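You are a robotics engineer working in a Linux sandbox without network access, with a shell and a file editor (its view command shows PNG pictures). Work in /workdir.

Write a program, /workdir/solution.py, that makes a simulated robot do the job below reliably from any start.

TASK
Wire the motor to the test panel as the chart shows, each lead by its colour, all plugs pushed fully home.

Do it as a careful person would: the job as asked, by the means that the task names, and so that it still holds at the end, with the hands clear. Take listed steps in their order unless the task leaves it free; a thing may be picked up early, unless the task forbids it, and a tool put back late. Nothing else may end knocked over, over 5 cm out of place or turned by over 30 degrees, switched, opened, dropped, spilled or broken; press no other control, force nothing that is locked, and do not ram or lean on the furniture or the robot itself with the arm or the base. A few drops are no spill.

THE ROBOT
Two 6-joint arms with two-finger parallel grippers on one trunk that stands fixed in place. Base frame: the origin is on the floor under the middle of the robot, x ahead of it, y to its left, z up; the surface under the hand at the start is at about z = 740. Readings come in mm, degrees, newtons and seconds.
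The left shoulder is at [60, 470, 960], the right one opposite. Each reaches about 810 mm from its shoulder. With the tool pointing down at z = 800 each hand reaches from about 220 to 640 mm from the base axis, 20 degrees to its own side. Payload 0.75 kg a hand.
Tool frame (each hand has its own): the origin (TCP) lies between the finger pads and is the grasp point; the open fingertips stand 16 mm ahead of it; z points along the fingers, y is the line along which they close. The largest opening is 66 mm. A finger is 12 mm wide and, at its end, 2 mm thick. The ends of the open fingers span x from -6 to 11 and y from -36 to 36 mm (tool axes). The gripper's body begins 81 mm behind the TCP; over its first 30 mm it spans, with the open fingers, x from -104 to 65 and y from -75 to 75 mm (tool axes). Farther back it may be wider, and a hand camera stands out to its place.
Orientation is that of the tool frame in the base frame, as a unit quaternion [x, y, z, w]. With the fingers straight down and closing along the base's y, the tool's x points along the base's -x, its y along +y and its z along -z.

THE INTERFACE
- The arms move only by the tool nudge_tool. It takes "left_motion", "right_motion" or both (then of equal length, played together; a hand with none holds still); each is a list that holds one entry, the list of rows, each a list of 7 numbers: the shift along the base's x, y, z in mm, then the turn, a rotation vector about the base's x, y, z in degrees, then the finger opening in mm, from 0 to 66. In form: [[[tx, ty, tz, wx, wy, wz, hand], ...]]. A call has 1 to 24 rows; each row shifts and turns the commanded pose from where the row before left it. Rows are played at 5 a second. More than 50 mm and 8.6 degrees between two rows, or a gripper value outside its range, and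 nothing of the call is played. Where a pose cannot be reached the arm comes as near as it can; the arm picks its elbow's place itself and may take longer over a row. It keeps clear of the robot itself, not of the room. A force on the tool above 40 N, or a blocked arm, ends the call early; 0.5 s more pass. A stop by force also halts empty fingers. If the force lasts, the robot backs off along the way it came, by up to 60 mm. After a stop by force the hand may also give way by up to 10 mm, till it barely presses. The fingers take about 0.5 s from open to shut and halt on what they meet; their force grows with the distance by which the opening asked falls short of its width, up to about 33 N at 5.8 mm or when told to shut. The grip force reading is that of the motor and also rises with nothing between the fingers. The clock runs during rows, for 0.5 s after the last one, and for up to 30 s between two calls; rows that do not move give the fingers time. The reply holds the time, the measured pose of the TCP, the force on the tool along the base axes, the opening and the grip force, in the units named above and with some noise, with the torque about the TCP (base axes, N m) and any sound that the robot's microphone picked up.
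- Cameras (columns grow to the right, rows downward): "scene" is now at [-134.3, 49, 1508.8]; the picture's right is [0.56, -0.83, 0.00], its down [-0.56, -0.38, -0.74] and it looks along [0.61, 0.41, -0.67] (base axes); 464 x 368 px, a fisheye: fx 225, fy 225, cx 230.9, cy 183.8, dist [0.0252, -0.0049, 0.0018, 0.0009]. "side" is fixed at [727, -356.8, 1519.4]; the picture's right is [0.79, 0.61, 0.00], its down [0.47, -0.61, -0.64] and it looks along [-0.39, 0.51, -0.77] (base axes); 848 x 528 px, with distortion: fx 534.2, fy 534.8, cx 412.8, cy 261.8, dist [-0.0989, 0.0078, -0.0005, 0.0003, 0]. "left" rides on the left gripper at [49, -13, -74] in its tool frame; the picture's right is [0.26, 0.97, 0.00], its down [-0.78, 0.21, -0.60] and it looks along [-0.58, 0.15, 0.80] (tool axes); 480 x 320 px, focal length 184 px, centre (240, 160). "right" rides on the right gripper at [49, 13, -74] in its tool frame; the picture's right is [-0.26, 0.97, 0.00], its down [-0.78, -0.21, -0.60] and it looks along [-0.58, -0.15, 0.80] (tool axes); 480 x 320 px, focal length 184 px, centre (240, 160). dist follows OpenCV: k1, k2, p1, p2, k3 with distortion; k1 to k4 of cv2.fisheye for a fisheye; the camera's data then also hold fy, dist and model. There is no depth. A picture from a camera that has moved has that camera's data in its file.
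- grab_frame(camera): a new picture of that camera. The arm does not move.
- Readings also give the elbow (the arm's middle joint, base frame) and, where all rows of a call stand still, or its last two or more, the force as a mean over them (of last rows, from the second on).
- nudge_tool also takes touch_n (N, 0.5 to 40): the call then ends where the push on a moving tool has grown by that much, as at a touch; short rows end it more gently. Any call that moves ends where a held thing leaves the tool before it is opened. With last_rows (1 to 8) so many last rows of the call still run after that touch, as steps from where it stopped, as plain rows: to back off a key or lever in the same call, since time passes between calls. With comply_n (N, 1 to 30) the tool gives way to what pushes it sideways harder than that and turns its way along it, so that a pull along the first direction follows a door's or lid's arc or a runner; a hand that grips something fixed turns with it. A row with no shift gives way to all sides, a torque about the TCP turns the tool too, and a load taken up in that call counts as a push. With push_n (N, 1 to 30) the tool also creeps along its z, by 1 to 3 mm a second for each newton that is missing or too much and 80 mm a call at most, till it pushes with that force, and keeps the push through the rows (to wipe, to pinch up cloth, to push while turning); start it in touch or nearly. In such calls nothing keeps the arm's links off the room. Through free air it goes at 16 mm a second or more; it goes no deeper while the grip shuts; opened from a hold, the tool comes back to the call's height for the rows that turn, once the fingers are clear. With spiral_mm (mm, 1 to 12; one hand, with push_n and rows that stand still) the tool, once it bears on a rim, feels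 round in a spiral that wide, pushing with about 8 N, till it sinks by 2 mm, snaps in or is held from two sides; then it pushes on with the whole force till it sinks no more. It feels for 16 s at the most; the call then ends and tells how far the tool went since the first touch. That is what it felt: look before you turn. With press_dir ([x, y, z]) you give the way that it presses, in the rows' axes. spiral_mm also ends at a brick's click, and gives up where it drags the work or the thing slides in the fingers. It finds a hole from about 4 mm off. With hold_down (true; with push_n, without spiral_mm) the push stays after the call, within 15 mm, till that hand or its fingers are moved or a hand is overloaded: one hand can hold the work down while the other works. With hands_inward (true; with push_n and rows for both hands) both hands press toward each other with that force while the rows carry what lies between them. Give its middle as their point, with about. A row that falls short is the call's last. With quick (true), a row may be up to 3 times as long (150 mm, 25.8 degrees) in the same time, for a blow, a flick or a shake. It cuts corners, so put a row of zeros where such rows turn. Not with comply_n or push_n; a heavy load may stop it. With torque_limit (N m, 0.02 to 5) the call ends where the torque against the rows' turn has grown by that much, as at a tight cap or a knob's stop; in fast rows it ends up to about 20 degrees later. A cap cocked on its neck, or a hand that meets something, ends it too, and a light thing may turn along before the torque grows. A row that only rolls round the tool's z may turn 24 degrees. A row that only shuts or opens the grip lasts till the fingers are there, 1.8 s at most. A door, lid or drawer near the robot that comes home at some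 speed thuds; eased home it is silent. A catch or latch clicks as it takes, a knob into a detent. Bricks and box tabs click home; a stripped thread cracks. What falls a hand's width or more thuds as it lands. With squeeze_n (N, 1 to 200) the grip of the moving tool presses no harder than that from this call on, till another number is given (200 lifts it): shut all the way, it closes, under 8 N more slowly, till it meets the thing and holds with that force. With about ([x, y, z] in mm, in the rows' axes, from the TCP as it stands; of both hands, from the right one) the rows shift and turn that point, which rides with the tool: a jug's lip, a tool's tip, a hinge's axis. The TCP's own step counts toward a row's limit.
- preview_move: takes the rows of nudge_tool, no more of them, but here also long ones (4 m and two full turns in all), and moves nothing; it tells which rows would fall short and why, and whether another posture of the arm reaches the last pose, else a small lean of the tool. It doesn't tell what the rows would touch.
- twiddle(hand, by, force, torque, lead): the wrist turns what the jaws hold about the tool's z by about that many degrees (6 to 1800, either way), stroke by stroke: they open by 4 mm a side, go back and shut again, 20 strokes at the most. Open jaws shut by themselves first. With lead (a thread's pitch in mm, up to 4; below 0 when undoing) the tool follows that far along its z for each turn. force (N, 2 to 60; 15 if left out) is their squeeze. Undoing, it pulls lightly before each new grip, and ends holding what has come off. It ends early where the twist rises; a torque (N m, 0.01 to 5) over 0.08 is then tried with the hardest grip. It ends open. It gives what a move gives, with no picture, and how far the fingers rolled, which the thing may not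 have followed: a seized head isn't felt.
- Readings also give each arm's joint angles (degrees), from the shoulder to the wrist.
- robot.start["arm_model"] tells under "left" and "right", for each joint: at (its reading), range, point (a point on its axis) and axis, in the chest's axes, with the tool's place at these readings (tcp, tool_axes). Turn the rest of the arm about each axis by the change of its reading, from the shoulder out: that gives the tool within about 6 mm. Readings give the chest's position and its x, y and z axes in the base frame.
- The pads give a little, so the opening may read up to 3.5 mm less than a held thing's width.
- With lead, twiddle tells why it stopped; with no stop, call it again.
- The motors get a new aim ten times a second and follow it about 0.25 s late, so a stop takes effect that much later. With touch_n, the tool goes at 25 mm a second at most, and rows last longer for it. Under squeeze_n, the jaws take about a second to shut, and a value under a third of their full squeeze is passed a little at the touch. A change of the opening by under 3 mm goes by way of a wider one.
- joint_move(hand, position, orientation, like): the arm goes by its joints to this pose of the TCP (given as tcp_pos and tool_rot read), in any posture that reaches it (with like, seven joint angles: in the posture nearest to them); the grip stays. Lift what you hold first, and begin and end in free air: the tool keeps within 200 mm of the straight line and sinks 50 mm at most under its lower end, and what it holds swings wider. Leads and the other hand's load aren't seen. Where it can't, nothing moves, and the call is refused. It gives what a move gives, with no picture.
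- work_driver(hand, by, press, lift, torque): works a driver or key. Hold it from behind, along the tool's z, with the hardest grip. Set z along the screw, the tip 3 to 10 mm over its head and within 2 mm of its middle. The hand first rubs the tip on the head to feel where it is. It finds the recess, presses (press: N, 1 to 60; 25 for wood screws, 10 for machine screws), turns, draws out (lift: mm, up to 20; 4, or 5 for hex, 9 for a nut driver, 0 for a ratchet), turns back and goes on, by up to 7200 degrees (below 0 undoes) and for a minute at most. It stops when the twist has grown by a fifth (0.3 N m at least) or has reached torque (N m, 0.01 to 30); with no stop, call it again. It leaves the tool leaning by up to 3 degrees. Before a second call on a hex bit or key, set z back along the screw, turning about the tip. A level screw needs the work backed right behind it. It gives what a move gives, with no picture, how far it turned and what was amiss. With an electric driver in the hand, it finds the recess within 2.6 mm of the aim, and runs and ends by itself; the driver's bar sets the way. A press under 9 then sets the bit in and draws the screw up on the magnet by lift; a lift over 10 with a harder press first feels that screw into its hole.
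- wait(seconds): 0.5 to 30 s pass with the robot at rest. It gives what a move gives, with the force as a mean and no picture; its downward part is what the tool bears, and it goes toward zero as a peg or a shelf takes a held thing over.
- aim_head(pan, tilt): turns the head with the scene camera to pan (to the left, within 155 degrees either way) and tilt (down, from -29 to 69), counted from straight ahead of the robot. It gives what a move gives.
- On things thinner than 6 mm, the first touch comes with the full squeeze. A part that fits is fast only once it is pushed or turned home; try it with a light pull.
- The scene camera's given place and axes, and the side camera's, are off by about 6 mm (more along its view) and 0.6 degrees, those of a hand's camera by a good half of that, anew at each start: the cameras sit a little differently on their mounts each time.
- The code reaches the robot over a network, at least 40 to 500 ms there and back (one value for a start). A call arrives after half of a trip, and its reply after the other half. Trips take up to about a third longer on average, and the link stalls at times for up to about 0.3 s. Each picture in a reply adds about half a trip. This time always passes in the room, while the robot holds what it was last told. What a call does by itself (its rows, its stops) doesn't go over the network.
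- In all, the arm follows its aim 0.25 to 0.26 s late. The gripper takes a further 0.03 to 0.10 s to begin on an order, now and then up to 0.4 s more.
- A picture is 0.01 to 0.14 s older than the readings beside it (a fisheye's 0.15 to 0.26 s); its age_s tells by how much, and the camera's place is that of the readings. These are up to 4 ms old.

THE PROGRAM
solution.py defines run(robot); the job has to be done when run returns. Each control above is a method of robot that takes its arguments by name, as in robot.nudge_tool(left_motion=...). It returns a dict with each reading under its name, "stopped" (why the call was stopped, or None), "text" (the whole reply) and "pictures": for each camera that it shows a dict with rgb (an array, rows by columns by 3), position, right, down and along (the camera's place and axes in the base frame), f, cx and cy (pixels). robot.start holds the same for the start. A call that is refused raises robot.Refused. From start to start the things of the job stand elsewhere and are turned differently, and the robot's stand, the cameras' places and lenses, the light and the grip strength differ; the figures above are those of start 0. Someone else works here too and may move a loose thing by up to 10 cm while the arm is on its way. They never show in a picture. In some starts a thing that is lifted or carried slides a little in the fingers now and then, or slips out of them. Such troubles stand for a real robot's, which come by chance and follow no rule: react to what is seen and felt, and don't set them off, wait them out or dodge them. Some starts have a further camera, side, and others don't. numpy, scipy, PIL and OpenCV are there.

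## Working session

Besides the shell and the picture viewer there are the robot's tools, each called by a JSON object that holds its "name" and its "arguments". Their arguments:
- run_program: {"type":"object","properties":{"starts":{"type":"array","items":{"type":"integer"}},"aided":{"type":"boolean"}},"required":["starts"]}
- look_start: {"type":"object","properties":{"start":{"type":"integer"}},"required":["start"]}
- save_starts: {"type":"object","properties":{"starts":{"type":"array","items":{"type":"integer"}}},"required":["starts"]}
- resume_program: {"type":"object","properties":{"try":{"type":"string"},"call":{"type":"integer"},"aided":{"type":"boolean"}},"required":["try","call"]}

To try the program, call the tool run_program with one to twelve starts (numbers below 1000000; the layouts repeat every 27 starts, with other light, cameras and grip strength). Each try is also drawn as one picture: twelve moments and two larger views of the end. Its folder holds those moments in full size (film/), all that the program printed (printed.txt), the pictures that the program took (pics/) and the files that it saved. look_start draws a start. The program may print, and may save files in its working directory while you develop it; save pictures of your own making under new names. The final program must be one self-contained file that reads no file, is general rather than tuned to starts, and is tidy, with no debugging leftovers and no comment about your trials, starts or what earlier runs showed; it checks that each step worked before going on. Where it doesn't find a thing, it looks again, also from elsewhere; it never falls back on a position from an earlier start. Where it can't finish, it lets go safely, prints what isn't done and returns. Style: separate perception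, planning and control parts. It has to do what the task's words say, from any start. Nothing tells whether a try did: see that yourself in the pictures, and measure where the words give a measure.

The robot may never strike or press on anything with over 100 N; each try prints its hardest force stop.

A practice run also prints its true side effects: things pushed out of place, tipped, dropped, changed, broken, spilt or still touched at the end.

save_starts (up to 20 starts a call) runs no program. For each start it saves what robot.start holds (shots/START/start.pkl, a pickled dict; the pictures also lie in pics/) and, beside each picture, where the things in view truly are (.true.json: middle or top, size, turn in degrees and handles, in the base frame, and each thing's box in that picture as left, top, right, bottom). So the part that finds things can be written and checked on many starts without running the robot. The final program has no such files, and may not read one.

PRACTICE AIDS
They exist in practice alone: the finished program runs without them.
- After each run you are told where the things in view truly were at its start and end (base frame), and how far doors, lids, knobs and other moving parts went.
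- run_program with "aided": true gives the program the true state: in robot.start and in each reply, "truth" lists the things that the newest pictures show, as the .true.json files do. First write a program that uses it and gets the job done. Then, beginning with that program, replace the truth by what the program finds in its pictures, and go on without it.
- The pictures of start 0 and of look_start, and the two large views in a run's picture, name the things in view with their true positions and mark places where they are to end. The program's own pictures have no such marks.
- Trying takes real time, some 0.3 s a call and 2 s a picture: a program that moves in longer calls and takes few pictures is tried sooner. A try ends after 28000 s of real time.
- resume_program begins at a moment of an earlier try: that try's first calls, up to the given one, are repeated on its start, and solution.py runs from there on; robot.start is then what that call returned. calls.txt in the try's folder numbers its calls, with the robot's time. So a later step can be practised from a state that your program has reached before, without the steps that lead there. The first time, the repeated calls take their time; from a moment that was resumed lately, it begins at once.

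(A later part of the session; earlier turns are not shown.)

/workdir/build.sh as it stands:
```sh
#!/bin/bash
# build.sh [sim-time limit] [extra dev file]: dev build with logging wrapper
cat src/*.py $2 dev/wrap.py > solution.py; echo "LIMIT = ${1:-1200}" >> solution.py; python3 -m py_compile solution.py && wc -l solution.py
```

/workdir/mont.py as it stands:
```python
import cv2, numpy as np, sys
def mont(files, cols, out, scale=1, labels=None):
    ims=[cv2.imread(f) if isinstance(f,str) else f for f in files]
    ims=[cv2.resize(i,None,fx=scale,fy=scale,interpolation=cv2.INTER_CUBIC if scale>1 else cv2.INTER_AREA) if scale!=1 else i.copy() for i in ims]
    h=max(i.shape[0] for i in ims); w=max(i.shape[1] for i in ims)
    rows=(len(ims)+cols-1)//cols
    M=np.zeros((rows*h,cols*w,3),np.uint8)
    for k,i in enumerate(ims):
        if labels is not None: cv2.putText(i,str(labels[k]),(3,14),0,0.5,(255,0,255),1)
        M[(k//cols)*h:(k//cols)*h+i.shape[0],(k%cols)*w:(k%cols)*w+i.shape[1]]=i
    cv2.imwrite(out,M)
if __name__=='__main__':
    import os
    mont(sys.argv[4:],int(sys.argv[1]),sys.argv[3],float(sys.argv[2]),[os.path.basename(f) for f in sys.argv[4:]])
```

```bash
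cd /workdir && cat src/30_planning.py src/40_arm.py
```

```text
# ======================================================================================
# Planning
# ======================================================================================

ROBOT_SLAB = (-400, -700, 770), (180, 700, 837)
CHART_ROOM = (140, -600, -45), (400, 300, 235)          # in the panel's frame
FINGER_TIP = np.array([(8.4, 0, 16), (8.4, 2, 16), (-1.3, 0, 16), (-1.3, 2, 16)])
FINGER_HULL = np.array([(12, 10, -2), (-8, 10, -2), (16.6, 20, -25), (-16, 20, -25), (16.6, 4, -25), (-16, 4, -25),
                        (27.5, 27, -46), (27.5, 5, -46), (-26, 27, -52), (-26, 7, -52), (0, 27, -45),
                        (20, 27, -70), (-24, 27, -70)])
HAND_HULL = np.concatenate([grid([-28, 0, 28], np.linspace(-75, 75, 9), [-81, -108]),
                            grid([48], [-36, -12, 12, 36], [-72]), grid([65], [-36, -12, 12, 36], [-85, -110]),
                            *(grid([x], [-21, 0, 21], [z]) for x, z in ((-55, -88), (-80, -90), (-104, -96), (-114, -117))),
                            grid([-35, 35], [-35, 35], [-140, -175])])
CRUISE_Z = 925.0
GRIP_PLACE = 25.0             # the fingertips hold a plug no nearer to its tip than this
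PARKED = {hand: Pose(np.array([330.0, 520.0 * side, 1000.0]), leaning(180, 0)) for hand, side in SIDE.items()}

# The short leads go first and the outermost sockets last, so that no lead lies across an empty socket.
WIRING_ORDER = [("red", CHART["red"]), ("red", CHART["red"]), ("green", CHART["green"]), ("green", CHART["green"]),
                ("blue", ("LAMP OUT",)), ("black", ("ROTOR OUT",)), ("yellow", ("LAMP IN",)),
                ("black", ("SUPPLY NEUTRAL",)), ("yellow", ("AMMETER OUT",)), ("blue", ("FIELD IN",))]


def room_round(bench, points):
    """How far points are from the nearest hard thing other than the table."""
    distances = [box_distance(points, ROBOT_SLAB), box_distance(bench.panel.pose.to_local(points), CHART_ROOM)]
    for thing in bench.units:
        local = thing.pose.to_local(points)
        distances += [box_distance(local, box) for box in (thing.deck, *thing.parts)]
    distances += [box_distance(points - bench.socket(name), ((-7, -7, 0), (7, 7, 42))) for name in bench.seated]
    return np.min(distances, axis=0)


def hand_points(tool, opening):
    """Points on the fingertips, the rest of the fingers, and the gripper's body."""
    tips, fingers = (np.concatenate([on_finger(part, side, opening) for side in (1, -1)]) for part in (FINGER_TIP, FINGER_HULL))
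    return [tool.to_world(part) for part in (tips, fingers, HAND_HULL)]


def clearance(bench, hand, tool, opening):
    """The room left round the hand beyond its margins; only the fingertips may touch the table."""
    parts = hand_points(tool, opening) + [KINEMATICS[hand].forearm(tool)]
    points, margins = np.concatenate(parts), np.repeat([1.0, 1.5, 7.0, 42.0], [len(part) for part in parts])
    over_table = points[:, 2] - TABLE_Z + np.where(margins > 2, 0, 12)
    return (np.minimum(room_round(bench, points), over_table) - margins).min()


def snagging(bench, points):
    """How deep points reach into the room where the leads arch over the seated plugs."""
    return max([0.0] + [-box_distance(points - bench.socket(name), ((-40, -32, 0), (25, 32, 95))).min() for name in bench.seated])


def strain(bench, hand, tool, opening):
    """What a pose costs for being near a joint's limit or near things; infinite where it can't be taken."""
    leeway = KINEMATICS[hand].leeway(tool)
    room = clearance(bench, hand, tool, opening) if leeway > 4 else -1
    if room < 0:
        return np.inf
    return (max(0, 14 - leeway) / 6 + max(0, 5 - room) / 4
            + snagging(bench, np.concatenate(hand_points(tool, opening))) / 25)


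def wrist_travel(hand, start, goal):
    return np.abs(KINEMATICS[hand].joints(goal) - KINEMATICS[hand].joints(start))[3:].max()


def cheapest(options, extra):
    """Of (cost, option) pairs the one that costs least once extra(option), which is never negative, is added."""
    best = np.inf, None
    for cost, option in sorted(options, key=lambda pair: pair[0]):
        if cost >= best[0]:
            break
        total = cost + extra(option)
        if total < best[0]:
            best = total, option
    return best


def plan_route(bench, hand, start, goal, opening, lowest=CRUISE_Z):
    """Poses to pass on the way to a goal: up, across at a height where the way is clear, and down."""
    kinematics = KINEMATICS[hand]

    def route(height, back):
        ends = [end.shifted(UP * max(0, height - end.at[2]) - [back, 0, 0]) for end in (start, goal)]
        for index, end in enumerate(ends):
            inward = unit((kinematics.shoulder - end.at) * [1, 1, 0])
            while kinematics.joints(ends[index])[2] < 28:
                ends[index] = ends[index].shifted(inward * 5)
        return ends + [goal]

    def trouble(option):
        poses = kinematics.path(*route(*option)[:2], step=25)
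        room = min(clearance(bench, hand, pose, opening) for pose in poses)
        points = np.concatenate([part for pose in poses[:-1] or poses for part in hand_points(pose, opening)])
        return 5 * max(0, 12 - room) + snagging(bench, points - UP * 15) / 8

    options = [(rise / 50 + back / 30, (lowest + rise, back)) for rise in (0, 40, 80, 130) for back in (0, 70)]
    return route(*cheapest(options, trouble)[1])


def plan_look(bench, hand, start, target, eye, headings=range(0, 360, 30)):
    """A pose whose camera, from about target + eye, sees the target just over the fingertips: (cost, pose)."""
    mount, inward = nominal_mount(hand), unit((KINEMATICS[hand].shoulder - target) * [1, 1, 0])
    ray, options = mount.axes @ unit(np.array([0.0, -0.36, 1.0])), []
    for heading, nearer in itertools.product(headings, (0, 70, 140)):
        place, upright = eye + inward * nearer, leaning(heading, 18)
        axes = swing(upright @ ray, unit(-place)) @ upright
        tool = Pose(target + place - axes @ mount.at, axes)
        options.append((nearer / 50 + wrist_travel(hand, start, tool) / 150, tool))
    return cheapest(options, lambda tool: strain(bench, hand, tool, 66))


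@dataclass
class Grasp:
    hand: str
    tool: Pose
    hold: Plug                # the plug in tool axes, once the fingers have shut
    opening: float
    onward: np.ndarray        # the way the hand comes in
    style: tuple              # slant, roll and skew
    direct: bool = False      # whether the plug can go from this grasp into its socket


def make_hold(slant, depth=BODY_RADIUS):
    """A plug at slant degrees to the fingers, whose tips reach depth beyond its axis."""
    axis = about_y(slant)[:, 2]
    through = -about_y(slant)[:, 0]
    return Plug(axis * ((FINGER_TIP @ axis).max() + GRIP_PLACE) + through * ((FINGER_TIP @ through).max() - depth), axis)


def make_grasp(bench, hand, plug, style, opening):
    """The fingers slant towards the pin, roll about the plug, and may come askew, turning it as they shut."""
    slant, roll, skew = style
    axis = about_z(skew) @ plug.axis
    level = unit(np.cross(axis, UP)) if abs(axis[2]) < 0.97 else unit(np.cross(axis, [-1.0, 0.0, 0.0]))
    closing = turn(axis * roll) @ level
    axes = np.array([np.cross(closing, axis), closing, axis]).T @ about_y(-slant)
    for depth in np.arange(8.0, 1.9, -0.5):
        hold = make_hold(slant, depth)
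        tool = Pose(plug.middle - axes @ hold.middle, axes)
        tips = hand_points(tool, 16)[0]
        if tips[:, 2].min() > bench.ground(plug.middle) - 0.3:
            onward = unit(-UP + closing * closing[2] + axes[:, 2] * abs(axis[2]) * 1.5)
            return Grasp(hand, tool, hold, opening, onward, style)
    return None


def grasp_strain(bench, grasp):
    cost = strain(bench, grasp.hand, grasp.tool, grasp.opening)
    for back in (25, 65):
        if cost < np.inf:
            cost = max(cost, strain(bench, grasp.hand, grasp.tool.shifted(-grasp.onward * back), grasp.opening))
    return cost


def plan_grasp(bench, plug, socket, hands=tuple(SIDE), shunned=()):
    """The best grasp of a plug that is bound for a socket: (cost, grasp)."""
    options, lying = [], plug.middle[2] - bench.ground(plug.middle) < BODY_RADIUS + 5
    rolls = (0, 12, -12, 22, -22, 30, -30) if lying else range(-90, 91, 15)
    for hand in hands:
        inserting = plan_insertion(bench, hand, make_hold(50), socket)[0]
        for style in itertools.product((42, 50, 56, 62, 75, 90, 105, 120), rolls, (0, 12, -12, 24, -24) if lying else (0,)):
            slant, roll, skew = style
            direct = slant < 65 and inserting < np.inf
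            cost = abs(slant - 50) / 7 + inserting if direct else 7 + abs(slant - 80) / 40
            cost += (roll / (17 if lying else 70)) ** 2 + (skew / 18) ** 2 + 2 * shunned.count((hand, style))
            options += [(cost, (hand, style, 24.0, direct)), (cost + 0.7, (hand, style, 18.0, direct))]

    def grasp_of(option):
        grasp = make_grasp(bench, option[0], plug, option[1], option[2])
        if grasp:
            grasp.direct = option[3]
        return grasp

    def extra(option):
        grasp = grasp_of(option)
        return grasp_strain(bench, grasp) if grasp else np.inf

    cost, option = cheapest(options, extra)
    return cost, option and grasp_of(option)


def choose_plug(bench, plugs, sockets, shunned=()):
    """Which plug goes to which socket, and by which grasp; the lead's other plug should be dragged little."""
    best = np.inf, None
    for plug, socket in itertools.product(plugs, sockets):
        cost, grasp = plan_grasp(bench, plug, socket, shunned=shunned)
        cost += 8 * plug.crowding + 6 * max(0, 0.65 - plug.score)
        cost += sum(np.linalg.norm((other.at(110.0) - bench.socket(socket))[:2]) / 50 for other in plugs if other is not plug)
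        if cost < best[0]:
            best = cost, (plug, socket, grasp)
    return best[1]


def upright_pose(hold, tip, heading):
    """The tool that stands a held plug on its tip, with the camera's side towards heading."""
    axes = leaning(heading, -np.degrees(np.arctan2(hold.axis[0], hold.axis[2])))
    axes = swing(axes @ hold.axis, -UP) @ axes
    return Pose(tip - axes @ hold.tip, axes)


def plan_insertion(bench, hand, hold, socket, start=None):
    """The heading from which a hand best puts a held plug into a socket: (cost, heading)."""
    square, tip = heading_of(-bench.unit_of(socket).pose.axes[:, 0]), bench.home(socket).tip

    def extra(heading):
        tool = upright_pose(hold, tip, heading)
        cost = max(strain(bench, hand, tool, 22), strain(bench, hand, tool.shifted(UP * 45), 12))
        if start is not None:
            cost += angle_between(start.axes[:, 1], tool.axes[:, 1]) / 60
        return cost + max(0, 25 - KINEMATICS[hand].joints(tool)[4]) / 12

    return cheapest([((aside / 50) ** 2, square + aside) for aside in range(-70, 71, 10)], extra)


def plan_put_down(bench, hand, start, hold, colour, socket):
    """The pose that lays a held plug on a clear part of the table, from where it can go into its socket."""
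    held, goal, front = hold.placed(start), bench.socket(socket), bench.panel.pose.at[0]
    anchors = [bench.socket(name) for name in CHART[colour] if name in bench.seated]
    inserters = [other for other in SIDE if plan_insertion(bench, other, make_hold(50), socket)[1] is not None]
    options = []
    for middle in grid(np.arange(max(265, front - 240), front - 50, 20), np.arange(-440, 560, 25), [TABLE_Z + BODY_RADIUS]):
        cost = np.linalg.norm((middle - held.middle)[:2]) / 120 + np.linalg.norm((middle - goal)[:2]) / 250
        for anchor in anchors:
            slack = max(125, *(np.linalg.norm((place - anchor)[:2]) for place in (held.middle, goal)))
            cost += max(0, np.linalg.norm((middle - anchor)[:2]) - slack) / 8
        if cost < 6:
            cost += 25 * bench.clutter(middle, 26)
            options += [(cost + abs(twist) / 80, (middle, heading_of(held.axis) + twist)) for twist in range(-160, 161, 20)]

    def laid(option):
        axis = about_z(option[1])[:, 0]
        axes = leaning(option[1], 90 - np.degrees(np.arctan2(hold.axis[0], hold.axis[2])))
        return Plug(option[0] + axis * BODY_MIDDLE, axis), Pose(option[0] - axes @ hold.middle, axes)

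    def extra(option):
        plug, tool = laid(option)
        cost = strain(bench, hand, tool, 26)
        if cost == np.inf or room_round(bench, plug.tip) < 15:
            return np.inf
        return cost + min([np.inf] + [np.mean([min(6, grasp_strain(bench, make_grasp(bench, other, plug, (50, 0, skew), 26)))
                                               for skew in (-15, 0, 15)]) for other in inserters])

    option = cheapest(options, extra)[1]
    return option and laid(option)[1]


# ======================================================================================
# Control: one arm
# ======================================================================================

# How far each joint trails its command when it turns forward and backward, and a swing that frees it.
LAG_FORWARD = np.array([0.15, 0.9, -1.0, 1.4, 0.7, -0.3])
LAG_BACKWARD = np.array([-0.1, -1.6, -2.0, 0.0, 0.0, -1.2])
FREEING_SWING = np.array([1.3, 4.0, 3.2, 2.4, 2.4, 2.4])


@dataclass
class Outcome:
    stopped: str = ""
    heard: str = ""


class Arm:
    """Moves one hand.  Its poses are true ones: the offsets of the joints' readings are allowed for."""

    def __init__(self, robot, hand, offsets):
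        self.robot, self.hand, self.offsets = robot, hand, offsets
        self.kinematics = KINEMATICS[hand]
        self._read(robot.start)
        self.sent, self.opening = self.reading, float(np.clip(self.width, 0, 66))
        self.way = np.ones(6)

    def _read(self, reply):
        self.reading = Pose(np.array(reply[self.hand + "_tcp_pos"], float),
                            Rotation.from_quat(reply[self.hand + "_tool_rot"]).as_matrix())
        self.force = np.array(reply[self.hand + "_force"], float)
        self.width = reply[self.hand + "_width"]

    @property
    def pose(self):
        return self.kinematics.with_offsets(self.reading, self.offsets)

    @property
    def command(self):
        """Where the hand was last told to be, which the soft joints only roughly follow."""
        return self.kinematics.with_offsets(self.sent, self.offsets)

    def play(self, poses, opening=None, **options):
        """Commands the poses one after the other, five a second."""
        self.opening = self.opening if opening is None else float(opening)
        poses, rows = [self.kinematics.with_offsets(pose, -self.offsets) for pose in poses], []
        for before, after in zip([self.sent] + poses, poses):
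            step = before.step_to(after)
            count = int(max(np.linalg.norm(step[:3]) / 49.5, np.linalg.norm(step[3:]) / 8.5)) + 1
            rows += [[*map(float, step / count), self.opening]] * count
        outcome = Outcome()
        while rows and not outcome.stopped:
            reply = self.robot.nudge_tool(**{self.hand + "_motion": [rows[:24]]}, **options)
            self._read(reply)
            outcome.heard += str(reply.get("heard") or "")
            outcome.stopped = reply["stopped"] or "".join(key for key in reply if "out of reach" in key)
            for row in rows[:24]:
                self.sent = Pose(self.sent.at + row[:3], turn(row[3:6]) @ self.sent.axes)
            rows = rows[24:]
        if outcome.stopped:
            self.sent = self.reading
        return outcome

    def shift(self, by, step=25.0, **options):
        start, count = self.command, int(np.linalg.norm(by) / step + 0.999) or 1
        return self.play([start.shifted(by * part) for part in np.arange(1, count + 1) / count], **options)

    def grip(self, opening):
        return self.play([self.command], opening)

    def travel(self, goals, step=45.0, **options):
        poses = [self.command]
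        for goal in goals:
            if np.abs(poses[-1].step_to(goal)).max() > 0.5:
                poses += self.kinematics.path(poses[-1], goal, step)
        return self.play(poses[1:] or poses, **options)

    def arrive(self, goal, onward, **options):
        """Brings the hand itself to the goal, each joint turning the way it has to go on along onward."""
        joints = self.kinematics.joints(goal)
        self.way = np.where(self.kinematics.joints(goal.shifted(onward)) >= joints - 1e-4, 1.0, -1.0)
        aim = joints + np.where(self.way > 0, LAG_FORWARD, LAG_BACKWARD)
        swings = [self.kinematics.pose(aim - self.way * FREEING_SWING * part) for part in (1, 1, 0.55, 0.28, 0.1, 0)]
        return self.play(self.kinematics.path(self.command, swings[0], 30) + swings[1:], **options)

    def trim(self, point, target, onward, tolerance):
        """After arrive, brings a point of the tool onto the line that runs along onward through the target.

        A joint that has gone too far is swung back and comes again, so that its friction stays as it was.
        """
        for _ in range(4):
            pose = self.pose
            miss, joints = target - pose.to_world(point), self.kinematics.joints(pose)
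            if np.linalg.norm(miss - onward * (miss @ onward)) < tolerance:
                break
            miss = miss - onward * np.clip(miss @ onward, -2, 0)
            errors = [self.kinematics.joints_with_wrist(pose.at + miss + onward * ahead, joints[3:]) - joints
                      for ahead in (0, -1.5, 1.5)]
            error = min(errors, key=lambda turns: (turns * self.way < -0.04) @ FREEING_SWING)
            overshot = self.way * (error * self.way < -0.04)
            aim = self.kinematics.joints(self.command) + error - 0.05 * overshot
            poses = ([aim - overshot * FREEING_SWING * part for part in (1, 1, 0.55, 0.28, 0.12, 0.04)]
                     if overshot.any() else [aim - error / 2])
            if self.play([self.kinematics.pose(joints) for joints in poses + [aim]]).stopped:
                break
            note('   trim', self.hand, 'was', miss, 'now', target - self.pose.to_world(point), overshot[:3])  # dev

    def relax(self):
        """Takes the command back to where the hand is, so that it presses no more."""
        joints = self.kinematics.joints(self.pose) + (LAG_FORWARD + LAG_BACKWARD) / 2
        return self.play([self.kinematics.pose(joints)])
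```

```bash
cd /workdir && cat src/50_task.py; cat sh.py; cat dev/load.py
```

```text
# ======================================================================================
# Control: the job
# ======================================================================================

class Wiring:
    """Looks, picks, plugs in and checks, with one hand over the bench at a time."""

    def __init__(self, robot):
        self.robot, self.bench, self.calibration = robot, Bench(), Calibration()
        self.arms = {hand: Arm(robot, hand, self.calibration.offsets[hand]) for hand in SIDE}
        self.mounts = {hand: nominal_mount(hand) for hand in SIDE}
        self.mats = {}
        self.arm = None           # the one that is over the bench

    # ---- moving and looking

    def use(self, hand):
        if self.arm is not self.arms[hand]:
            self.park()
            self.arm = self.arms[hand]

    def park(self):
        if self.arm:
            self.go(PARKED[self.arm.hand])
            self.arm = None

    def go(self, goal, opening=None, lowest=CRUISE_Z, step=45.0):
        arm = self.arm
        route = plan_route(self.bench, arm.hand, arm.command, goal, max(opening or 0, arm.width), lowest)
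        return not arm.travel(route, step, opening=opening).stopped

    def picture(self):
        arm = self.arm
        picture = self.robot.grab_frame(camera=arm.hand)["pictures"][arm.hand]
        return HandView(picture, arm.hand, arm.reading, arm.width, self.mounts[arm.hand])

    def view(self, thing=None):
        """A picture of the working hand, placed by a unit in it if one is named: (view, that unit's fit)."""
        view = self.picture()
        self.calibration.place(view)
        fit = thing and self.calibration.observe(view, thing, self.bench.free_sockets)
        self.bench.read_colours(view, self.mats[view.hand])
        if fit: note('   fit', thing.name, fit.good, '%.0f/%d' % (fit.support, fit.in_view), self.arm.pose.step_to(view.tool), np.array(list(fit.rings.values())))  # dev
        return view, fit

    def look_at(self, target, eye, hand=None):
        """A view of a place from about target + eye, by the given hand if that can get there."""
        plans = {name: plan_look(self.bench, name, arm.command, target, np.array(eye, float)) for name, arm in self.arms.items()}
        hand = min(plans, key=lambda name: plans[name][0] - 3 * (name == hand))
        if plans[hand][1] is None:
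            return None
        self.use(hand)
        self.go(plans[hand][1], opening=66, lowest=890)
        nearest = min(self.bench.units, key=lambda thing: box_distance(thing.pose.to_local(target), thing.deck))
        view = self.view(nearest)[0]
        self.bench.note_leads(view)
        return view

    # ---- the panel and the motor

    def find_units(self, things):
        """Finds units with the head's camera, the hands out of its way."""
        self.park()
        for pan, tilt in ((3, 52), (-18, 46), (22, 46)):
            self.robot.aim_head(pan=pan, tilt=tilt)
            view = View(self.robot.grab_frame(camera="scene")["pictures"]["scene"])
            for thing in list(things):
                score, pose = search_unit(view, thing)
                note('scene', thing.name, score, pose and pose.at)  # dev
                if score > 0.58:
                    thing.pose = pose
                    self.calibration.doubt(thing, 10, 2)
                    things = [other for other in things if other is not thing]
            if not things:
                return True
        return False

    def calibrate(self, hand):
        """Shows a hand's camera the units from several sides, to learn its mount and the arm's offsets."""
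        bench, side, views = self.bench, SIDE[hand], []
        self.use(hand)
        outer, inner = (bench.socket(name) for name in (("AMMETER IN", "SUPPLY NEUTRAL") if side > 0 else ("FIELD OUT", "LAMP OUT")))
        for target, eye, heading in ((outer - [90, 0, 0], (-30, 0, 270), 190), (outer + [10, 0, 0], (-150, 0, 170), 150),
                                     (inner - [60, 0, 0], (-50, 0, 250), 240), (inner - [90, -40 * side, 0], (-30, -50 * side, 270), 100)):
            headings = [side * (heading + aside) for aside in (0, 25, -25, 50)]
            tool = plan_look(bench, hand, PARKED[hand].turned(about_z(side * (heading - 180)), PARKED[hand].at),
                             target, np.array(eye, float), headings)[1]
            if tool and self.go(tool, opening=66, lowest=890):
                views.append(self.picture())
        self.mounts[hand] = fit_mount(hand, views)
        for view in views:
            view.remount(self.mounts[hand])
            for thing in bench.units[::int(side)]:
                fit = self.calibration.observe(view, thing, bench.free_sockets)
                if fit: note('   cal', thing.name, fit.good, '%.0f/%d' % (fit.support, fit.in_view), self.calibration.offsets[hand])  # dev
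        for view in views:
            self.calibration.place(view)
        self.mats[hand] = mat_colour(views, bench.panel)
        return views

    def survey(self):
        for hand, arm in self.arms.items():
            arm.travel([arm.command.shifted(UP * max(0, 980 - arm.command.at[2])), PARKED[hand]], opening=66)
        if not self.find_units(self.bench.units):
            return False
        views = self.calibrate("right") + self.calibrate("left")
        for view in views:
            self.bench.read_colours(view, self.mats[view.hand])
            self.bench.note_leads(view)
        for colour in CHART:
            self.bench.loose[colour] = find_plugs(views, colour, self.bench)[:2]
            tell(colour, self.bench.loose[colour])  # dev
        for view in views: show(view, sum(self.bench.loose.values(), []), 'survey')  # dev
        return True

    # ---- finding a plug

    def places_to_look(self, colour, sockets):
        """Where a loose plug of a colour should be, then all along the bench."""
        bench = self.bench
        anchors = [bench.socket(name) - [60, 0, DECK_HEIGHT] for name in CHART[colour] if name in bench.seated]
        if bench.loose[colour]:
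            last = np.mean([plug.middle for plug in bench.loose[colour]], axis=0)
            for anchor in anchors:
                span = 60 + 0.55 * np.linalg.norm(np.subtract(*map(bench.socket, CHART[colour])))
                last = anchor + unit(last - anchor) * min(np.linalg.norm(last - anchor), span)
            yield last
        yield from anchors
        rows = bench.panel.pose.to_world(grid([-170, -30], np.arange(-480, 330, 160), [-DECK_HEIGHT]))
        yield from sorted(rows, key=lambda place: abs(place[1] - bench.socket(sockets[0])[1]))

    def locate(self, colour, sockets):
        """The loose plugs of a colour as they lie now, and the views that show them."""
        bench = self.bench
        wanted = sum(name not in bench.seated for name in CHART[colour])
        expected = choose_plug(bench, bench.loose[colour], sockets)
        hand = expected[2].hand if expected else None
        for place in self.places_to_look(colour, sockets):
            view = self.look_at(place, (-70, 0, 270), hand)
            plugs = find_plugs([view], colour, bench)[:wanted] if view else []
            if view: tell(colour, plugs); show(view, plugs, 'look')  # dev
            if plugs:
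                views, hand = [view], view.hand
                if len(plugs) < wanted or any(plug.score < 0.6 or abs(plug.axis[2]) > 0.01 for plug in plugs):
                    views += filter(None, [self.look_at(plugs[0].middle, (-40, 110 * SIDE[hand], 220), hand)])
                    plugs = find_plugs(views, colour, bench)[:wanted]
                    tell(colour, plugs); show(views[-1], plugs, 'look2')  # dev
                if plugs:
                    bench.loose[colour] = plugs
                    return plugs, views
            hand = self.arm and self.arm.hand
        return [], []

    # ---- picking up and putting down

    def see_again(self, colour, plug, views):
        """Adds a view to those of a plug and finds it anew; where they disagree, the new view counts alone."""
        views = views[-2:] + [self.view()[0]]
        plugs = [refine_plug(views, colour, plug, self.bench)]
        if min(plugs[0].score, joint_scores(views[-1:], colour, plugs[0].tip[None], plugs[0].axis[None])[0]) < 0.5:
            views = views[-1:]
            plugs = find_plugs(views, colour, self.bench)
        plug = min(plugs, key=lambda other: np.linalg.norm(other.middle - plug.middle), default=None)
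        tell(colour, [plug] if plug else []); show(views[-1], plugs, 'again%d' % len(views))  # dev
        return plug, views

    def pick(self, colour, plug, socket, grasp, views, shunned):
        """Takes a plug: the grasp as it came out, or None if the hand is empty."""
        self.use(grasp.hand)
        arm, bench = self.arm, self.bench
        if not self.go(grasp.tool.shifted(-grasp.onward * 70), opening=44, lowest=880):
            return None
        for _ in range(4):
            plug, views = self.see_again(colour, plug, views)
            if not plug:
                return None
            renewed = make_grasp(bench, arm.hand, plug, grasp.style, grasp.opening)
            if renewed and grasp_strain(bench, renewed) < np.inf:
                renewed.direct = grasp.direct
            else:
                renewed = plan_grasp(bench, plug, socket, [arm.hand], shunned)[1]
            if not renewed:
                return None
            grasp, step = renewed, arm.pose.step_to(renewed.tool)
            ahead = step[:3] @ grasp.onward
            aside, twist = np.linalg.norm(step[:3] - grasp.onward * ahead), np.linalg.norm(step[3:])
            note('   pick', grasp.style, 'ahead %.1f aside %.1f twist %.1f' % (ahead, aside, twist))  # dev
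            if ahead < 35 and aside < 5 and twist < 10:
                break
            if aside > 25 or twist > 30:
                arm.shift(UP * 30)
                self.go(grasp.tool.shifted(-grasp.onward * 70), lowest=830)
            else:
                arm.arrive(grasp.tool.shifted(-grasp.onward * 24), grasp.onward, opening=grasp.opening)
        else:
            return None
        arm.trim(grasp.hold.middle, plug.middle - grasp.onward * 19, grasp.onward, 1.5)
        ahead = (plug.middle - arm.pose.to_world(grasp.hold.middle)) @ grasp.onward
        arm.shift(grasp.onward * (ahead + 1.5), step=6)
        note('   down', plug.middle - arm.pose.to_world(grasp.hold.middle), 'F', arm.force)  # dev
        arm.grip(0)
        held = plug.placed(arm.pose.inverse())
        axis = unit(held.axis * [1, 0, 1])
        grasp.hold = Plug(held.middle * [1, 0, 1] + axis * BODY_MIDDLE, axis)
        note('   shut', arm.width, 'F', arm.force, 'middle', held.middle)  # dev
        if arm.width < 7:
            arm.grip(grasp.opening)
        arm.shift(-grasp.onward * 38, step=10)
        if self.holding():
            view = self.view()[0]
            before = grasp.hold  # dev
            grasp.hold = fit_hold(view, colour, grasp.hold, 1.0)
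            tell_hold(self, view, colour, before, grasp.hold)  # dev
            return grasp
        arm.shift(UP * 30, opening=30)
        return None

    def holding(self):
        return self.arm.opening == 0 and self.arm.width > 7

    def put_down(self, colour, hold, socket):
        """Lays the held plug on the table, where it can be taken for its socket."""
        arm = self.arm
        tool = plan_put_down(self.bench, arm.hand, arm.pose, hold, colour, socket)
        note('put down', tool and (hold.placed(tool).middle, heading_of(hold.placed(tool).axis)))  # dev
        if tool and self.go(tool.shifted(UP * 35), lowest=790, step=30):
            low = min(hold.placed(arm.pose).middle[2] - BODY_RADIUS, hand_points(arm.pose, 12)[0][:, 2].min())
            arm.arrive(Pose(tool.at * [1, 1, 0] + UP * (arm.pose.at[2] - low + TABLE_Z + 1), tool.axes), -UP)
        self.bench.loose[colour] = [hold.placed(arm.pose)]
        arm.grip(26)
        arm.shift(UP * 50)

    # ---- plugging in

    def line_up(self, colour, hold, socket, heading):
        """Brings the held plug's pin just over its socket: (hold, the socket as the arm reckons it), or None."""
        arm, bench, thing = self.arm, self.bench, self.bench.unit_of(socket)
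        target = bench.socket(socket)
        for _ in range(4):
            arm.arrive(upright_pose(hold, target + UP * 13, heading), -UP)
            if not self.holding():
                return None
            if thing is bench.motor:
                self.calibration.doubt(thing, 1.5, 0.7)
            view, fit = self.view(thing)
            before = hold  # dev
            hold = max((fit_hold(view, colour, hold, doubt) for doubt in (0.4, 3.0)),
                       key=lambda found: found.score - 0.01 * np.linalg.norm(found.tip - hold.tip))
            tell_hold(self, view, colour, before, hold, socket)  # dev
            if not (fit and fit.good):
                continue
            seen = hold.placed(view.tool)
            miss = bench.socket(socket) - seen.tip
            target = arm.pose.to_world(hold.tip) + miss
            note('   miss', miss, 'tilt %.1f' % angle_between(seen.axis, -UP))  # dev
            if np.linalg.norm(miss[:2]) < 7 and angle_between(seen.axis, -UP) < 5:
                arm.trim(hold.tip, target + UP * 7, -UP, 0.6)
                return hold, target
        return None

    def push_in(self, hold, mouth):
        """Lowers the pin into the socket and pushes till it snaps or is held up: (whether it snapped, depth)."""
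        arm = self.arm
        inward = unit((arm.kinematics.shoulder - mouth) * [1, 1, 0])

        def depth():
            return mouth[2] - arm.pose.to_world(hold.tip)[2]
        outcome = arm.shift(UP * (depth() - 5), step=2.5)
        told, eased = 5.0, 0.0
        while True:
            note('   push told %.0f depth %.1f' % (told, depth()), 'side', (arm.pose.to_world(hold.tip) - mouth)[:2], 'F', arm.force, outcome.heard)  # dev
            behind = told - depth()
            if "snap" in outcome.heard or outcome.stopped or behind > (9 if depth() < 5 else 15) or depth() > PIN_LENGTH + 6:
                return "snap" in outcome.heard, depth()
            outcome = arm.shift(-UP * 5 + inward * (0.35 * behind - eased), step=2.5)
            told, eased = told + 5, 0.35 * behind

    def let_go(self):
        arm = self.arm
        arm.relax()
        arm.grip(22)
        arm.shift(-arm.command.axes[:, 2] * 55, step=14)

    def insert(self, colour, hold, socket):
        """Carries the held plug to its socket and pushes it home; the hand ends empty."""
        arm, bench = self.arm, self.bench
        heading = plan_insertion(bench, arm.hand, hold, socket, arm.pose)[1]
        note('insert', socket, heading)  # dev
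        if heading is not None:
            hover = upright_pose(hold, bench.socket(socket) + UP * 34, heading)
            self.go(hover, lowest=hover.at[2], step=30)
            for _ in range(3):
                lined_up = self.holding() and self.line_up(colour, hold, socket, heading)
                if not lined_up:
                    break
                hold, mouth = lined_up
                snapped, depth = self.push_in(hold, mouth)
                if snapped:
                    self.let_go()
                    bench.seated[socket] = colour
                    view = self.view(bench.unit_of(socket))[0]; show(view, [bench.home(socket)], 'home'); tell(colour, [bench.home(socket)])  # dev
                    return True
                view = self.view(bench.unit_of(socket))[0]; tell_hold(self, view, colour, hold, hold, socket)  # dev
                arm.relax()
                arm.shift(UP * (depth + 18), step=6)
        if self.holding():
            self.put_down(colour, hold, socket)
        else:
            arm.shift(UP * 30, opening=30)
        return False

    def connect(self, colour, sockets):
        """Gets a loose plug of a colour into one of the sockets."""
        shunned = []
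        for _ in range(5):
            plugs, views = self.locate(colour, sockets)
            choice = choose_plug(self.bench, plugs, sockets, shunned)
            if not choice:
                note('NO GRASP' if plugs else 'NOT FOUND', colour)  # dev
                return False
            plug, socket, grasp = choice
            note('PICK', colour, socket, grasp.hand, grasp.style, grasp.opening, grasp.direct, plug.middle)  # dev
            taken = self.pick(colour, plug, socket, grasp, views, shunned)
            if not taken:
                shunned.append((grasp.hand, grasp.style))
                note('MISSED', colour)  # dev
                continue
            self.bench.loose[colour] = [other for other in plugs if other is not plug]
            if not taken.direct or taken.hold.score < 0.35:
                self.put_down(colour, taken.hold, socket)
            elif self.insert(colour, taken.hold, socket):
                note('HOME', colour, socket)  # dev
                return True
            else: note('FAILED', colour, socket)  # dev
        return False

    def run(self):
        if not self.survey():
            print("Not done: the panel or the motor could not be found.")
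            return
        for colour, sockets in WIRING_ORDER:
            self.connect(colour, [name for name in sockets if name not in self.bench.seated])
            if _L.clock > LIMIT: break  # dev
        self.park()
        print("free:", self.bench.free_sockets)


def run(robot):
    Wiring(robot).run()
# sh.py run lo hi [crop] : montage of the annotated views between calls lo and hi
import sys,pickle,cv2,numpy as np,glob
from mont import mont
run=glob.glob('runs/*'+sys.argv[1])[-1] if '_' in sys.argv[1] else sorted(glob.glob('runs/*_start'+sys.argv[1]))[-1]
lo,hi=int(sys.argv[2]),int(sys.argv[3]); mode=sys.argv[4] if len(sys.argv)>4 else ''
f=open(run+'/shown.pkl','rb'); ims=[];lab=[]
while True:
    try: n,l,j,L=pickle.load(f)
    except Exception: break
    if lo<=n<=hi and (len(sys.argv)<6 or l.startswith(tuple(sys.argv[5].split(',')))):
        k=2 if mode=='z' else 1
        im=cv2.resize(cv2.imdecode(j,1),None,fx=k,fy=k,interpolation=cv2.INTER_CUBIC)
        for u in L:
            if np.abs(u).max()<3000: cv2.polylines(im,[np.round(((u+.5)*k-.5)*8).astype('i4')],True,(255,0,255),1,cv2.LINE_AA,3)
        ims.append(im[:200*k,140*k:340*k] if mode in('z','c') else im); lab.append(f'{n} {l}')
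mont(ims,min(len(ims),{'z':4,'c':8}.get(mode,4)),'tmp/a.png',.75 if mode=='s' else 1,lab)
import glob,pickle,sys,time,json
sys.path.insert(0,'/workdir')
from mont import mont
for f in sorted(glob.glob('/workdir/src/*.py')): exec(compile(open(f).read(),f,'exec'))
np.set_printoptions(precision=2,suppress=True,linewidth=200)
def truth_of(s):
    T={}
    for f in glob.glob(f'/workdir/shots/{s}/pics/*.true.json'):
        for t in json.load(open(f))['things']: T[(t['name'],tuple(t['centre']))]=t
    return list(T.values())
def load(run):
    f=open(f'/workdir/runs/{run}/log.pkl','rb'); L=[]
    while True:
        try: e=pickle.load(f)
        except Exception: return L
        if isinstance(e,list): return e
        L.append(e)
def hand_pics(run):
    last={}; out=[]
    for i,(n,k,r) in enumerate(load(run)):
        last.update({a:b for a,b in r.items() if a!='pictures'})
        if n=='grab_frame' and k['camera'] in SIDE:
            h=k['camera']
            out.append(dict(run=run,i=i,h=h,pic=r['pictures'][h],pose=Pose(np.array(last[h+'_tcp_pos']),Rotation.from_quat(last[h+'_tool_rot']).as_matrix()),w=last[h+'_width'],q=np.delete(np.array(last[h+'_joint angles']),2),truth=r.get('truth'),F=np.array(last[h+'_force'])))
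    return out
def bgr(p): return np.ascontiguousarray(np.asarray(p['rgb'] if isinstance(p,dict) else p)[...,::-1]).astype('u1')
def replay(run,verbose=False):
    L=load(run); sv=[View(r['pictures']['scene']) for n,k,r in L[1:] if n=='grab_frame' and k['camera']=='scene'][0]; U=[make_panel(),make_motor()]; C=Calibration()
    for u in U: sc,u.pose=search_unit(sv,u); C.doubt(u,10,1.5)
    P=hand_pics(run); free=set(U[0].sockets)|set(U[1].sockets)
    for p in P: p['v']=HandView(p['pic'],p['h'],p['pose'],p['w'],nominal_mount(p['h']))
    for h in SIDE:
        m=fit_mount(h,[p['v'] for p in P if p['h']==h and p['w']>60][:3])
        for p in P:
            if p['h']==h: p['v'].remount(m)
    for p in P:
        v=p['v']
        for u in U:
            C.place(v); c=v.camera; f=C.observe(v,u,free)
            if f and verbose: print(p['i'],p['h'][0],u.name,'%.0f/%d'%(f.support,f.in_view),f.good,c.step_to(f.camera).round(1))
    for p in P: C.place(p['v'])
    return P,U,C,sv
COL=dict(red=(0,0,255),yellow=(0,255,255),blue=(255,100,0),green=(0,255,0),black=(255,255,255))
def draw(im,v,pl,c=(255,0,255),k=1,txt=True):
    sd=unit(np.cross(pl.axis,pl.middle-v.camera.at))
    o=[(0,2),(18,2),(18,6),(46,6),(56,2.5)]; pts=np.array([pl.at(s)+sd*t for s,t in o]+[pl.at(s)-sd*t for s,t in o[::-1]])
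    u=(v.project(pts)+.5)*k-.5
    if np.abs(u).max()<5000:
        cv2.polylines(im,[np.round(u*8).astype('i4')],True,c,1,cv2.LINE_AA,3)
        if txt: cv2.putText(im,'%.2f z%.0f'%(pl.score,pl.middle[2]),tuple(u[0].astype(int)),0,.4,c)
```

View /workdir/start0/pics/000_side.png

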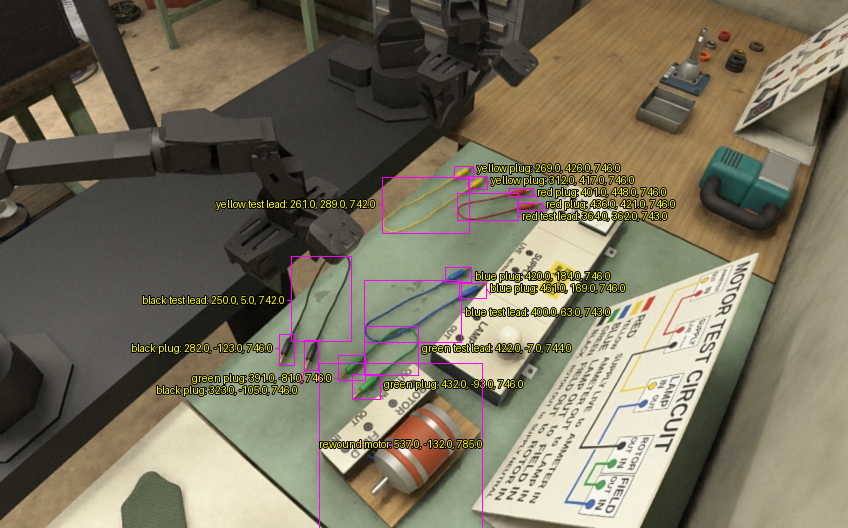

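```bash
cd /workdir && cat > .gitignore <<E
runs/
shots/
tmp/
pics/
start0/
__pycache__/
E
git add -A >/dev/null 2>&1; git commit -qm "first pipeline" ; ./build.sh 150
```

```text
1599 solution.py
bash: git: command not found
```

{"name": "run_program", "arguments": {"starts": [0,1,2,3], "aided": true}}

```text
start 0: the program ran to its end; ended at 284 s after 197 calls; force stops 1, the hardest at 40 N; side effects: none; picture: runs/011_start0/film.png
truly, at the start (base frame, mm): red test lead middle [364.0, 362.0, 743.0]; red plug middle [401.0, 448.0, 746.0], turned 142.0 degrees; red plug middle [436.0, 421.0, 746.0], turned -32.0 degrees; yellow test lead middle [261.0, 289.0, 742.0]; yellow plug middle [269.0, 426.0, 746.0], turned 167.0 degrees; yellow plug middle [312.0, 417.0, 746.0], turned -12.0 degrees; blue test lead middle [400.0, 63.0, 743.0]; blue plug middle [420.0, 184.0, 746.0], turned -19.0 degrees; blue plug middle [461.0, 169.0, 746.0], turned -22.0 degrees; green test lead middle [422.0, -7.0, 744.0]; green plug middle [391.0, -81.0, 746.0], turned -34.0 degrees; green plug middle [432.0, -93.0, 746.0], turned -6.0 degrees; black test lead middle [250.0, 5.0, 742.0]; black plug middle [282.0, -123.0, 746.0], turned -156.0 degrees; black plug middle [323.0, -105.0, 746.0], turned -156.0 degrees; rewound motor middle [537.0, -132.0, 785.0], turned -96.0 degrees
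truly, at the end (base frame, mm): red test lead middle [506.0, 257.0, 801.0]; red plug middle [510.0, 275.0, 795.0], turned 10.0 degrees; red plug middle [459.0, 352.0, 750.0], turned 170.0 degrees; yellow test lead middle [261.0, 289.0, 742.0]; yellow plug middle [269.0, 426.0, 746.0], turned 167.0 degrees; yellow plug middle [312.0, 417.0, 746.0], turned -12.0 degrees; blue test lead middle [397.0, 60.0, 743.0]; blue plug middle [416.0, 177.0, 746.0], turned 155.0 degrees; blue plug middle [461.0, 168.0, 746.0], turned -21.0 degrees; green test lead middle [421.0, -7.0, 744.0]; green plug middle [391.0, -81.0, 746.0], turned -37.0 degrees; green plug middle [432.0, -93.0, 746.0], turned -6.0 degrees; black test lead middle [250.0, 5.0, 742.0]; black plug middle [282.0, -123.0, 746.0], turned -156.0 degrees; black plug middle [323.0, -105.0, 746.0], turned -156.0 degrees; green work sock middle [453.0, -451.0, 743.0], its own corners (two of the hem, then the upper outer ends) [[269.0, -398.0, 746.0], [450.0, -540.0, 742.0], [655.0, -447.0, 744.0], [619.0, -376.0, 747.0]], the middle of its top edge [426.0, -436.0, 743.0], 100% lying open
free: ['AMMETER OUT', 'AMMETER IN', 'SUPPLY NEUTRAL', 'LAMP IN', 'LAMP OUT', 'ROTOR OUT', 'ROTOR IN', 'FIELD OUT', 'FIELD IN']
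['MISSED red@37', 'MISSED red@48', 'MISSED red@61', 'FAILED red@88', 'MISSED red@99', 'FAILED red@165'] wall 348 cpu 19

start 1: the program ran to its end; ended at 195 s after 132 calls; force stops 0; side effects: none; picture: runs/011_start1/film.png
truly, at the start (base frame, mm): red test lead middle [411.0, 344.0, 743.0]; red plug middle [370.0, 421.0, 746.0], turned -157.0 degrees; red plug middle [410.0, 439.0, 746.0], turned 25.0 degrees; yellow test lead middle [286.0, 271.0, 742.0]; yellow plug middle [233.0, 397.0, 746.0], turned -170.0 degrees; yellow plug middle [275.0, 408.0, 746.0], turned 16.0 degrees; blue test lead middle [292.0, 35.0, 744.0]; blue plug middle [331.0, 146.0, 748.0], turned -102.0 degrees; blue plug middle [367.0, 135.0, 746.0], turned -104.0 degrees; green test lead middle [324.0, -101.0, 743.0]; green plug middle [314.0, -184.0, 746.0], turned 13.0 degrees; green plug middle [357.0, -175.0, 746.0], turned -169.0 degrees; black test lead middle [308.0, 42.0, 742.0]; black plug middle [250.0, -76.0, 746.0], turned -23.0 degrees; black plug middle [291.0, -90.0, 746.0], turned 162.0 degrees; rewound motor middle [536.0, -127.0, 785.0], turned -89.0 degrees
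truly, at the end (base frame, mm): red test lead middle [411.0, 344.0, 743.0]; red plug middle [370.0, 421.0, 746.0], turned -157.0 degrees; red plug middle [410.0, 439.0, 746.0], turned 25.0 degrees; yellow test lead middle [286.0, 271.0, 742.0]; yellow plug middle [233.0, 397.0, 746.0], turned -170.0 degrees; yellow plug middle [275.0, 408.0, 746.0], turned 16.0 degrees; blue test lead middle [292.0, 35.0, 744.0]; blue plug middle [331.0, 146.0, 748.0], turned -102.0 degrees; blue plug middle [367.0, 135.0, 746.0], turned -104.0 degrees; green test lead middle [324.0, -101.0, 743.0]; green plug middle [314.0, -184.0, 746.0], turned 13.0 degrees; green plug middle [357.0, -175.0, 746.0], turned -169.0 degrees; black test lead middle [308.0, 42.0, 742.0]; black plug middle [250.0, -76.0, 746.0], turned -23.0 degrees; black plug middle [291.0, -90.0, 746.0], turned 162.0 degrees; green work sock middle [403.0, -451.0, 743.0], its own corners (two of the hem, then the upper outer ends) [[219.0, -398.0, 746.0], [400.0, -540.0, 742.0], [605.0, -447.0, 744.0], [569.0, -376.0, 747.0]], the middle of its top edge [376.0, -436.0, 743.0], 100% lying open
free: ['AMMETER OUT', 'AMMETER IN', 'SUPPLY LIVE', 'SUPPLY NEUTRAL', 'LAMP IN', 'LAMP OUT', 'ROTOR OUT', 'ROTOR IN', 'FIELD OUT', 'FIELD IN']
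['MISSED red@32', 'MISSED red@43', 'MISSED red@54', 'MISSED red@65', 'MISSED red@76', 'MISSED red@87', 'MISSED red@98', 'MISSED red@109', 'MISSED red@120', 'MISSED red@131'] wall 178 cpu 32

start 2: the program ran to its end; ended at 160 s after 92 calls; force stops 0; side effects: none; picture: runs/011_start2/film.png
truly, at the start (base frame, mm): red test lead middle [410.0, 206.0, 743.0]; red plug middle [375.0, 290.0, 746.0], turned -167.0 degrees; red plug middle [418.0, 301.0, 746.0], turned 16.0 degrees; yellow test lead middle [277.0, 280.0, 742.0]; yellow plug middle [209.0, 399.0, 746.0], turned -161.0 degrees; yellow plug middle [250.0, 415.0, 746.0], turned 21.0 degrees; blue test lead middle [345.0, -48.0, 742.0]; blue plug middle [246.0, 30.0, 746.0], turned -153.0 degrees; blue plug middle [286.0, 50.0, 746.0], turned 37.0 degrees; green test lead middle [301.0, -84.0, 745.0]; green plug middle [326.0, -162.0, 746.0], turned -123.0 degrees; green plug middle [362.0, -140.0, 746.0], turned -143.0 degrees; black test lead middle [313.0, -157.0, 742.0]; black plug middle [270.0, -282.0, 746.0], turned 170.0 degrees; black plug middle [314.0, -289.0, 746.0], turned -2.0 degrees; rewound motor middle [500.0, -179.0, 785.0], turned -100.0 degrees
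truly, at the end (base frame, mm): red test lead middle [439.0, 195.0, 789.0]; red plug middle [460.0, 225.0, 795.0], turned -1.0 degrees; red plug middle [426.0, 291.0, 746.0], turned -172.0 degrees; yellow test lead middle [277.0, 280.0, 742.0]; yellow plug middle [209.0, 399.0, 746.0], turned -161.0 degrees; yellow plug middle [250.0, 415.0, 746.0], turned 21.0 degrees; blue test lead middle [345.0, -48.0, 742.0]; blue plug middle [246.0, 30.0, 746.0], turned -153.0 degrees; blue plug middle [286.0, 50.0, 746.0], turned 32.0 degrees; green test lead middle [485.0, -144.0, 826.0]; green plug middle [460.0, -147.0, 795.0], turned -174.0 degrees; green plug middle [416.0, -123.0, 759.0], turned -144.0 degrees; black test lead middle [313.0, -157.0, 742.0]; black plug middle [270.0, -282.0, 746.0], turned 170.0 degrees; black plug middle [314.0, -289.0, 746.0], turned 165.0 degrees; green work sock middle [403.0, -501.0, 743.0], its own corners (two of the hem, then the upper outer ends) [[219.0, -448.0, 746.0], [400.0, -590.0, 742.0], [605.0, -497.0, 744.0], [569.0, -426.0, 747.0]], the middle of its top edge [376.0, -486.0, 743.0], 100% lying open
free: ['AMMETER OUT', 'AMMETER IN', 'SUPPLY NEUTRAL', 'LAMP IN', 'LAMP OUT', 'ROTOR OUT', 'FIELD OUT', 'FIELD IN']
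['NO GRASP red@56'] wall 171 cpu 16

start 3: the program ran to its end; ended at 200 s after 116 calls; force stops 0; side effects: none; picture: runs/011_start3/film.png
truly, at the start (base frame, mm): red test lead middle [494.0, 240.0, 743.0]; red plug middle [459.0, 327.0, 746.0], turned -173.0 degrees; red plug middle [503.0, 333.0, 746.0], turned 13.0 degrees; yellow test lead middle [311.0, 111.0, 728.0]; yellow plug middle [356.0, 238.0, 746.0], turned -33.0 degrees; yellow plug middle [393.0, 214.0, 746.0], turned -33.0 degrees; blue test lead middle [428.0, -38.0, 743.0]; blue plug middle [457.0, 85.0, 746.0], turned -28.0 degrees; blue plug middle [494.0, 59.0, 746.0], turned -17.0 degrees; green test lead middle [468.0, -266.0, 743.0]; green plug middle [471.0, -349.0, 746.0], turned 19.0 degrees; green plug middle [513.0, -336.0, 746.0], turned -163.0 degrees; black test lead middle [395.0, -92.0, 743.0]; black plug middle [385.0, -224.0, 746.0], turned -165.0 degrees; black plug middle [431.0, -218.0, 746.0], turned 176.0 degrees; rewound motor middle [651.0, -297.0, 785.0], turned -109.0 degrees
truly, at the end (base frame, mm): red test lead middle [610.0, 244.0, 801.0]; red plug middle [610.0, 255.0, 795.0], turned -44.0 degrees; red plug middle [535.0, 325.0, 751.0], turned 176.0 degrees; yellow test lead middle [311.0, 111.0, 728.0]; yellow plug middle [356.0, 238.0, 746.0], turned -33.0 degrees; yellow plug middle [393.0, 214.0, 746.0], turned -33.0 degrees; blue test lead middle [428.0, -38.0, 743.0]; blue plug middle [457.0, 85.0, 746.0], turned -28.0 degrees; blue plug middle [494.0, 59.0, 746.0], turned -17.0 degrees; green test lead middle [468.0, -266.0, 743.0]; green plug middle [471.0, -349.0, 746.0], turned 19.0 degrees; green plug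 middle [513.0, -336.0, 746.0], turned -163.0 degrees; black test lead middle [395.0, -92.0, 743.0]; black plug middle [385.0, -224.0, 746.0], turned -165.0 degrees; black plug middle [431.0, -218.0, 746.0], turned 176.0 degrees; green work sock middle [553.0, -601.0, 743.0], its own corners (two of the hem, then the upper outer ends) [[369.0, -548.0, 746.0], [550.0, -690.0, 742.0], [755.0, -597.0, 744.0], [719.0, -526.0, 747.0]], the middle of its top edge [526.0, -587.0, 743.0], 100% lying open
free: ['AMMETER OUT', 'SUPPLY LIVE', 'SUPPLY NEUTRAL', 'LAMP IN', 'LAMP OUT', 'ROTOR OUT', 'ROTOR IN', 'FIELD OUT', 'FIELD IN']
['MISSED red@68', 'MISSED red@80', 'MISSED red@92', 'MISSED red@103', 'MISSED red@115'] wall 173 cpu 17
```

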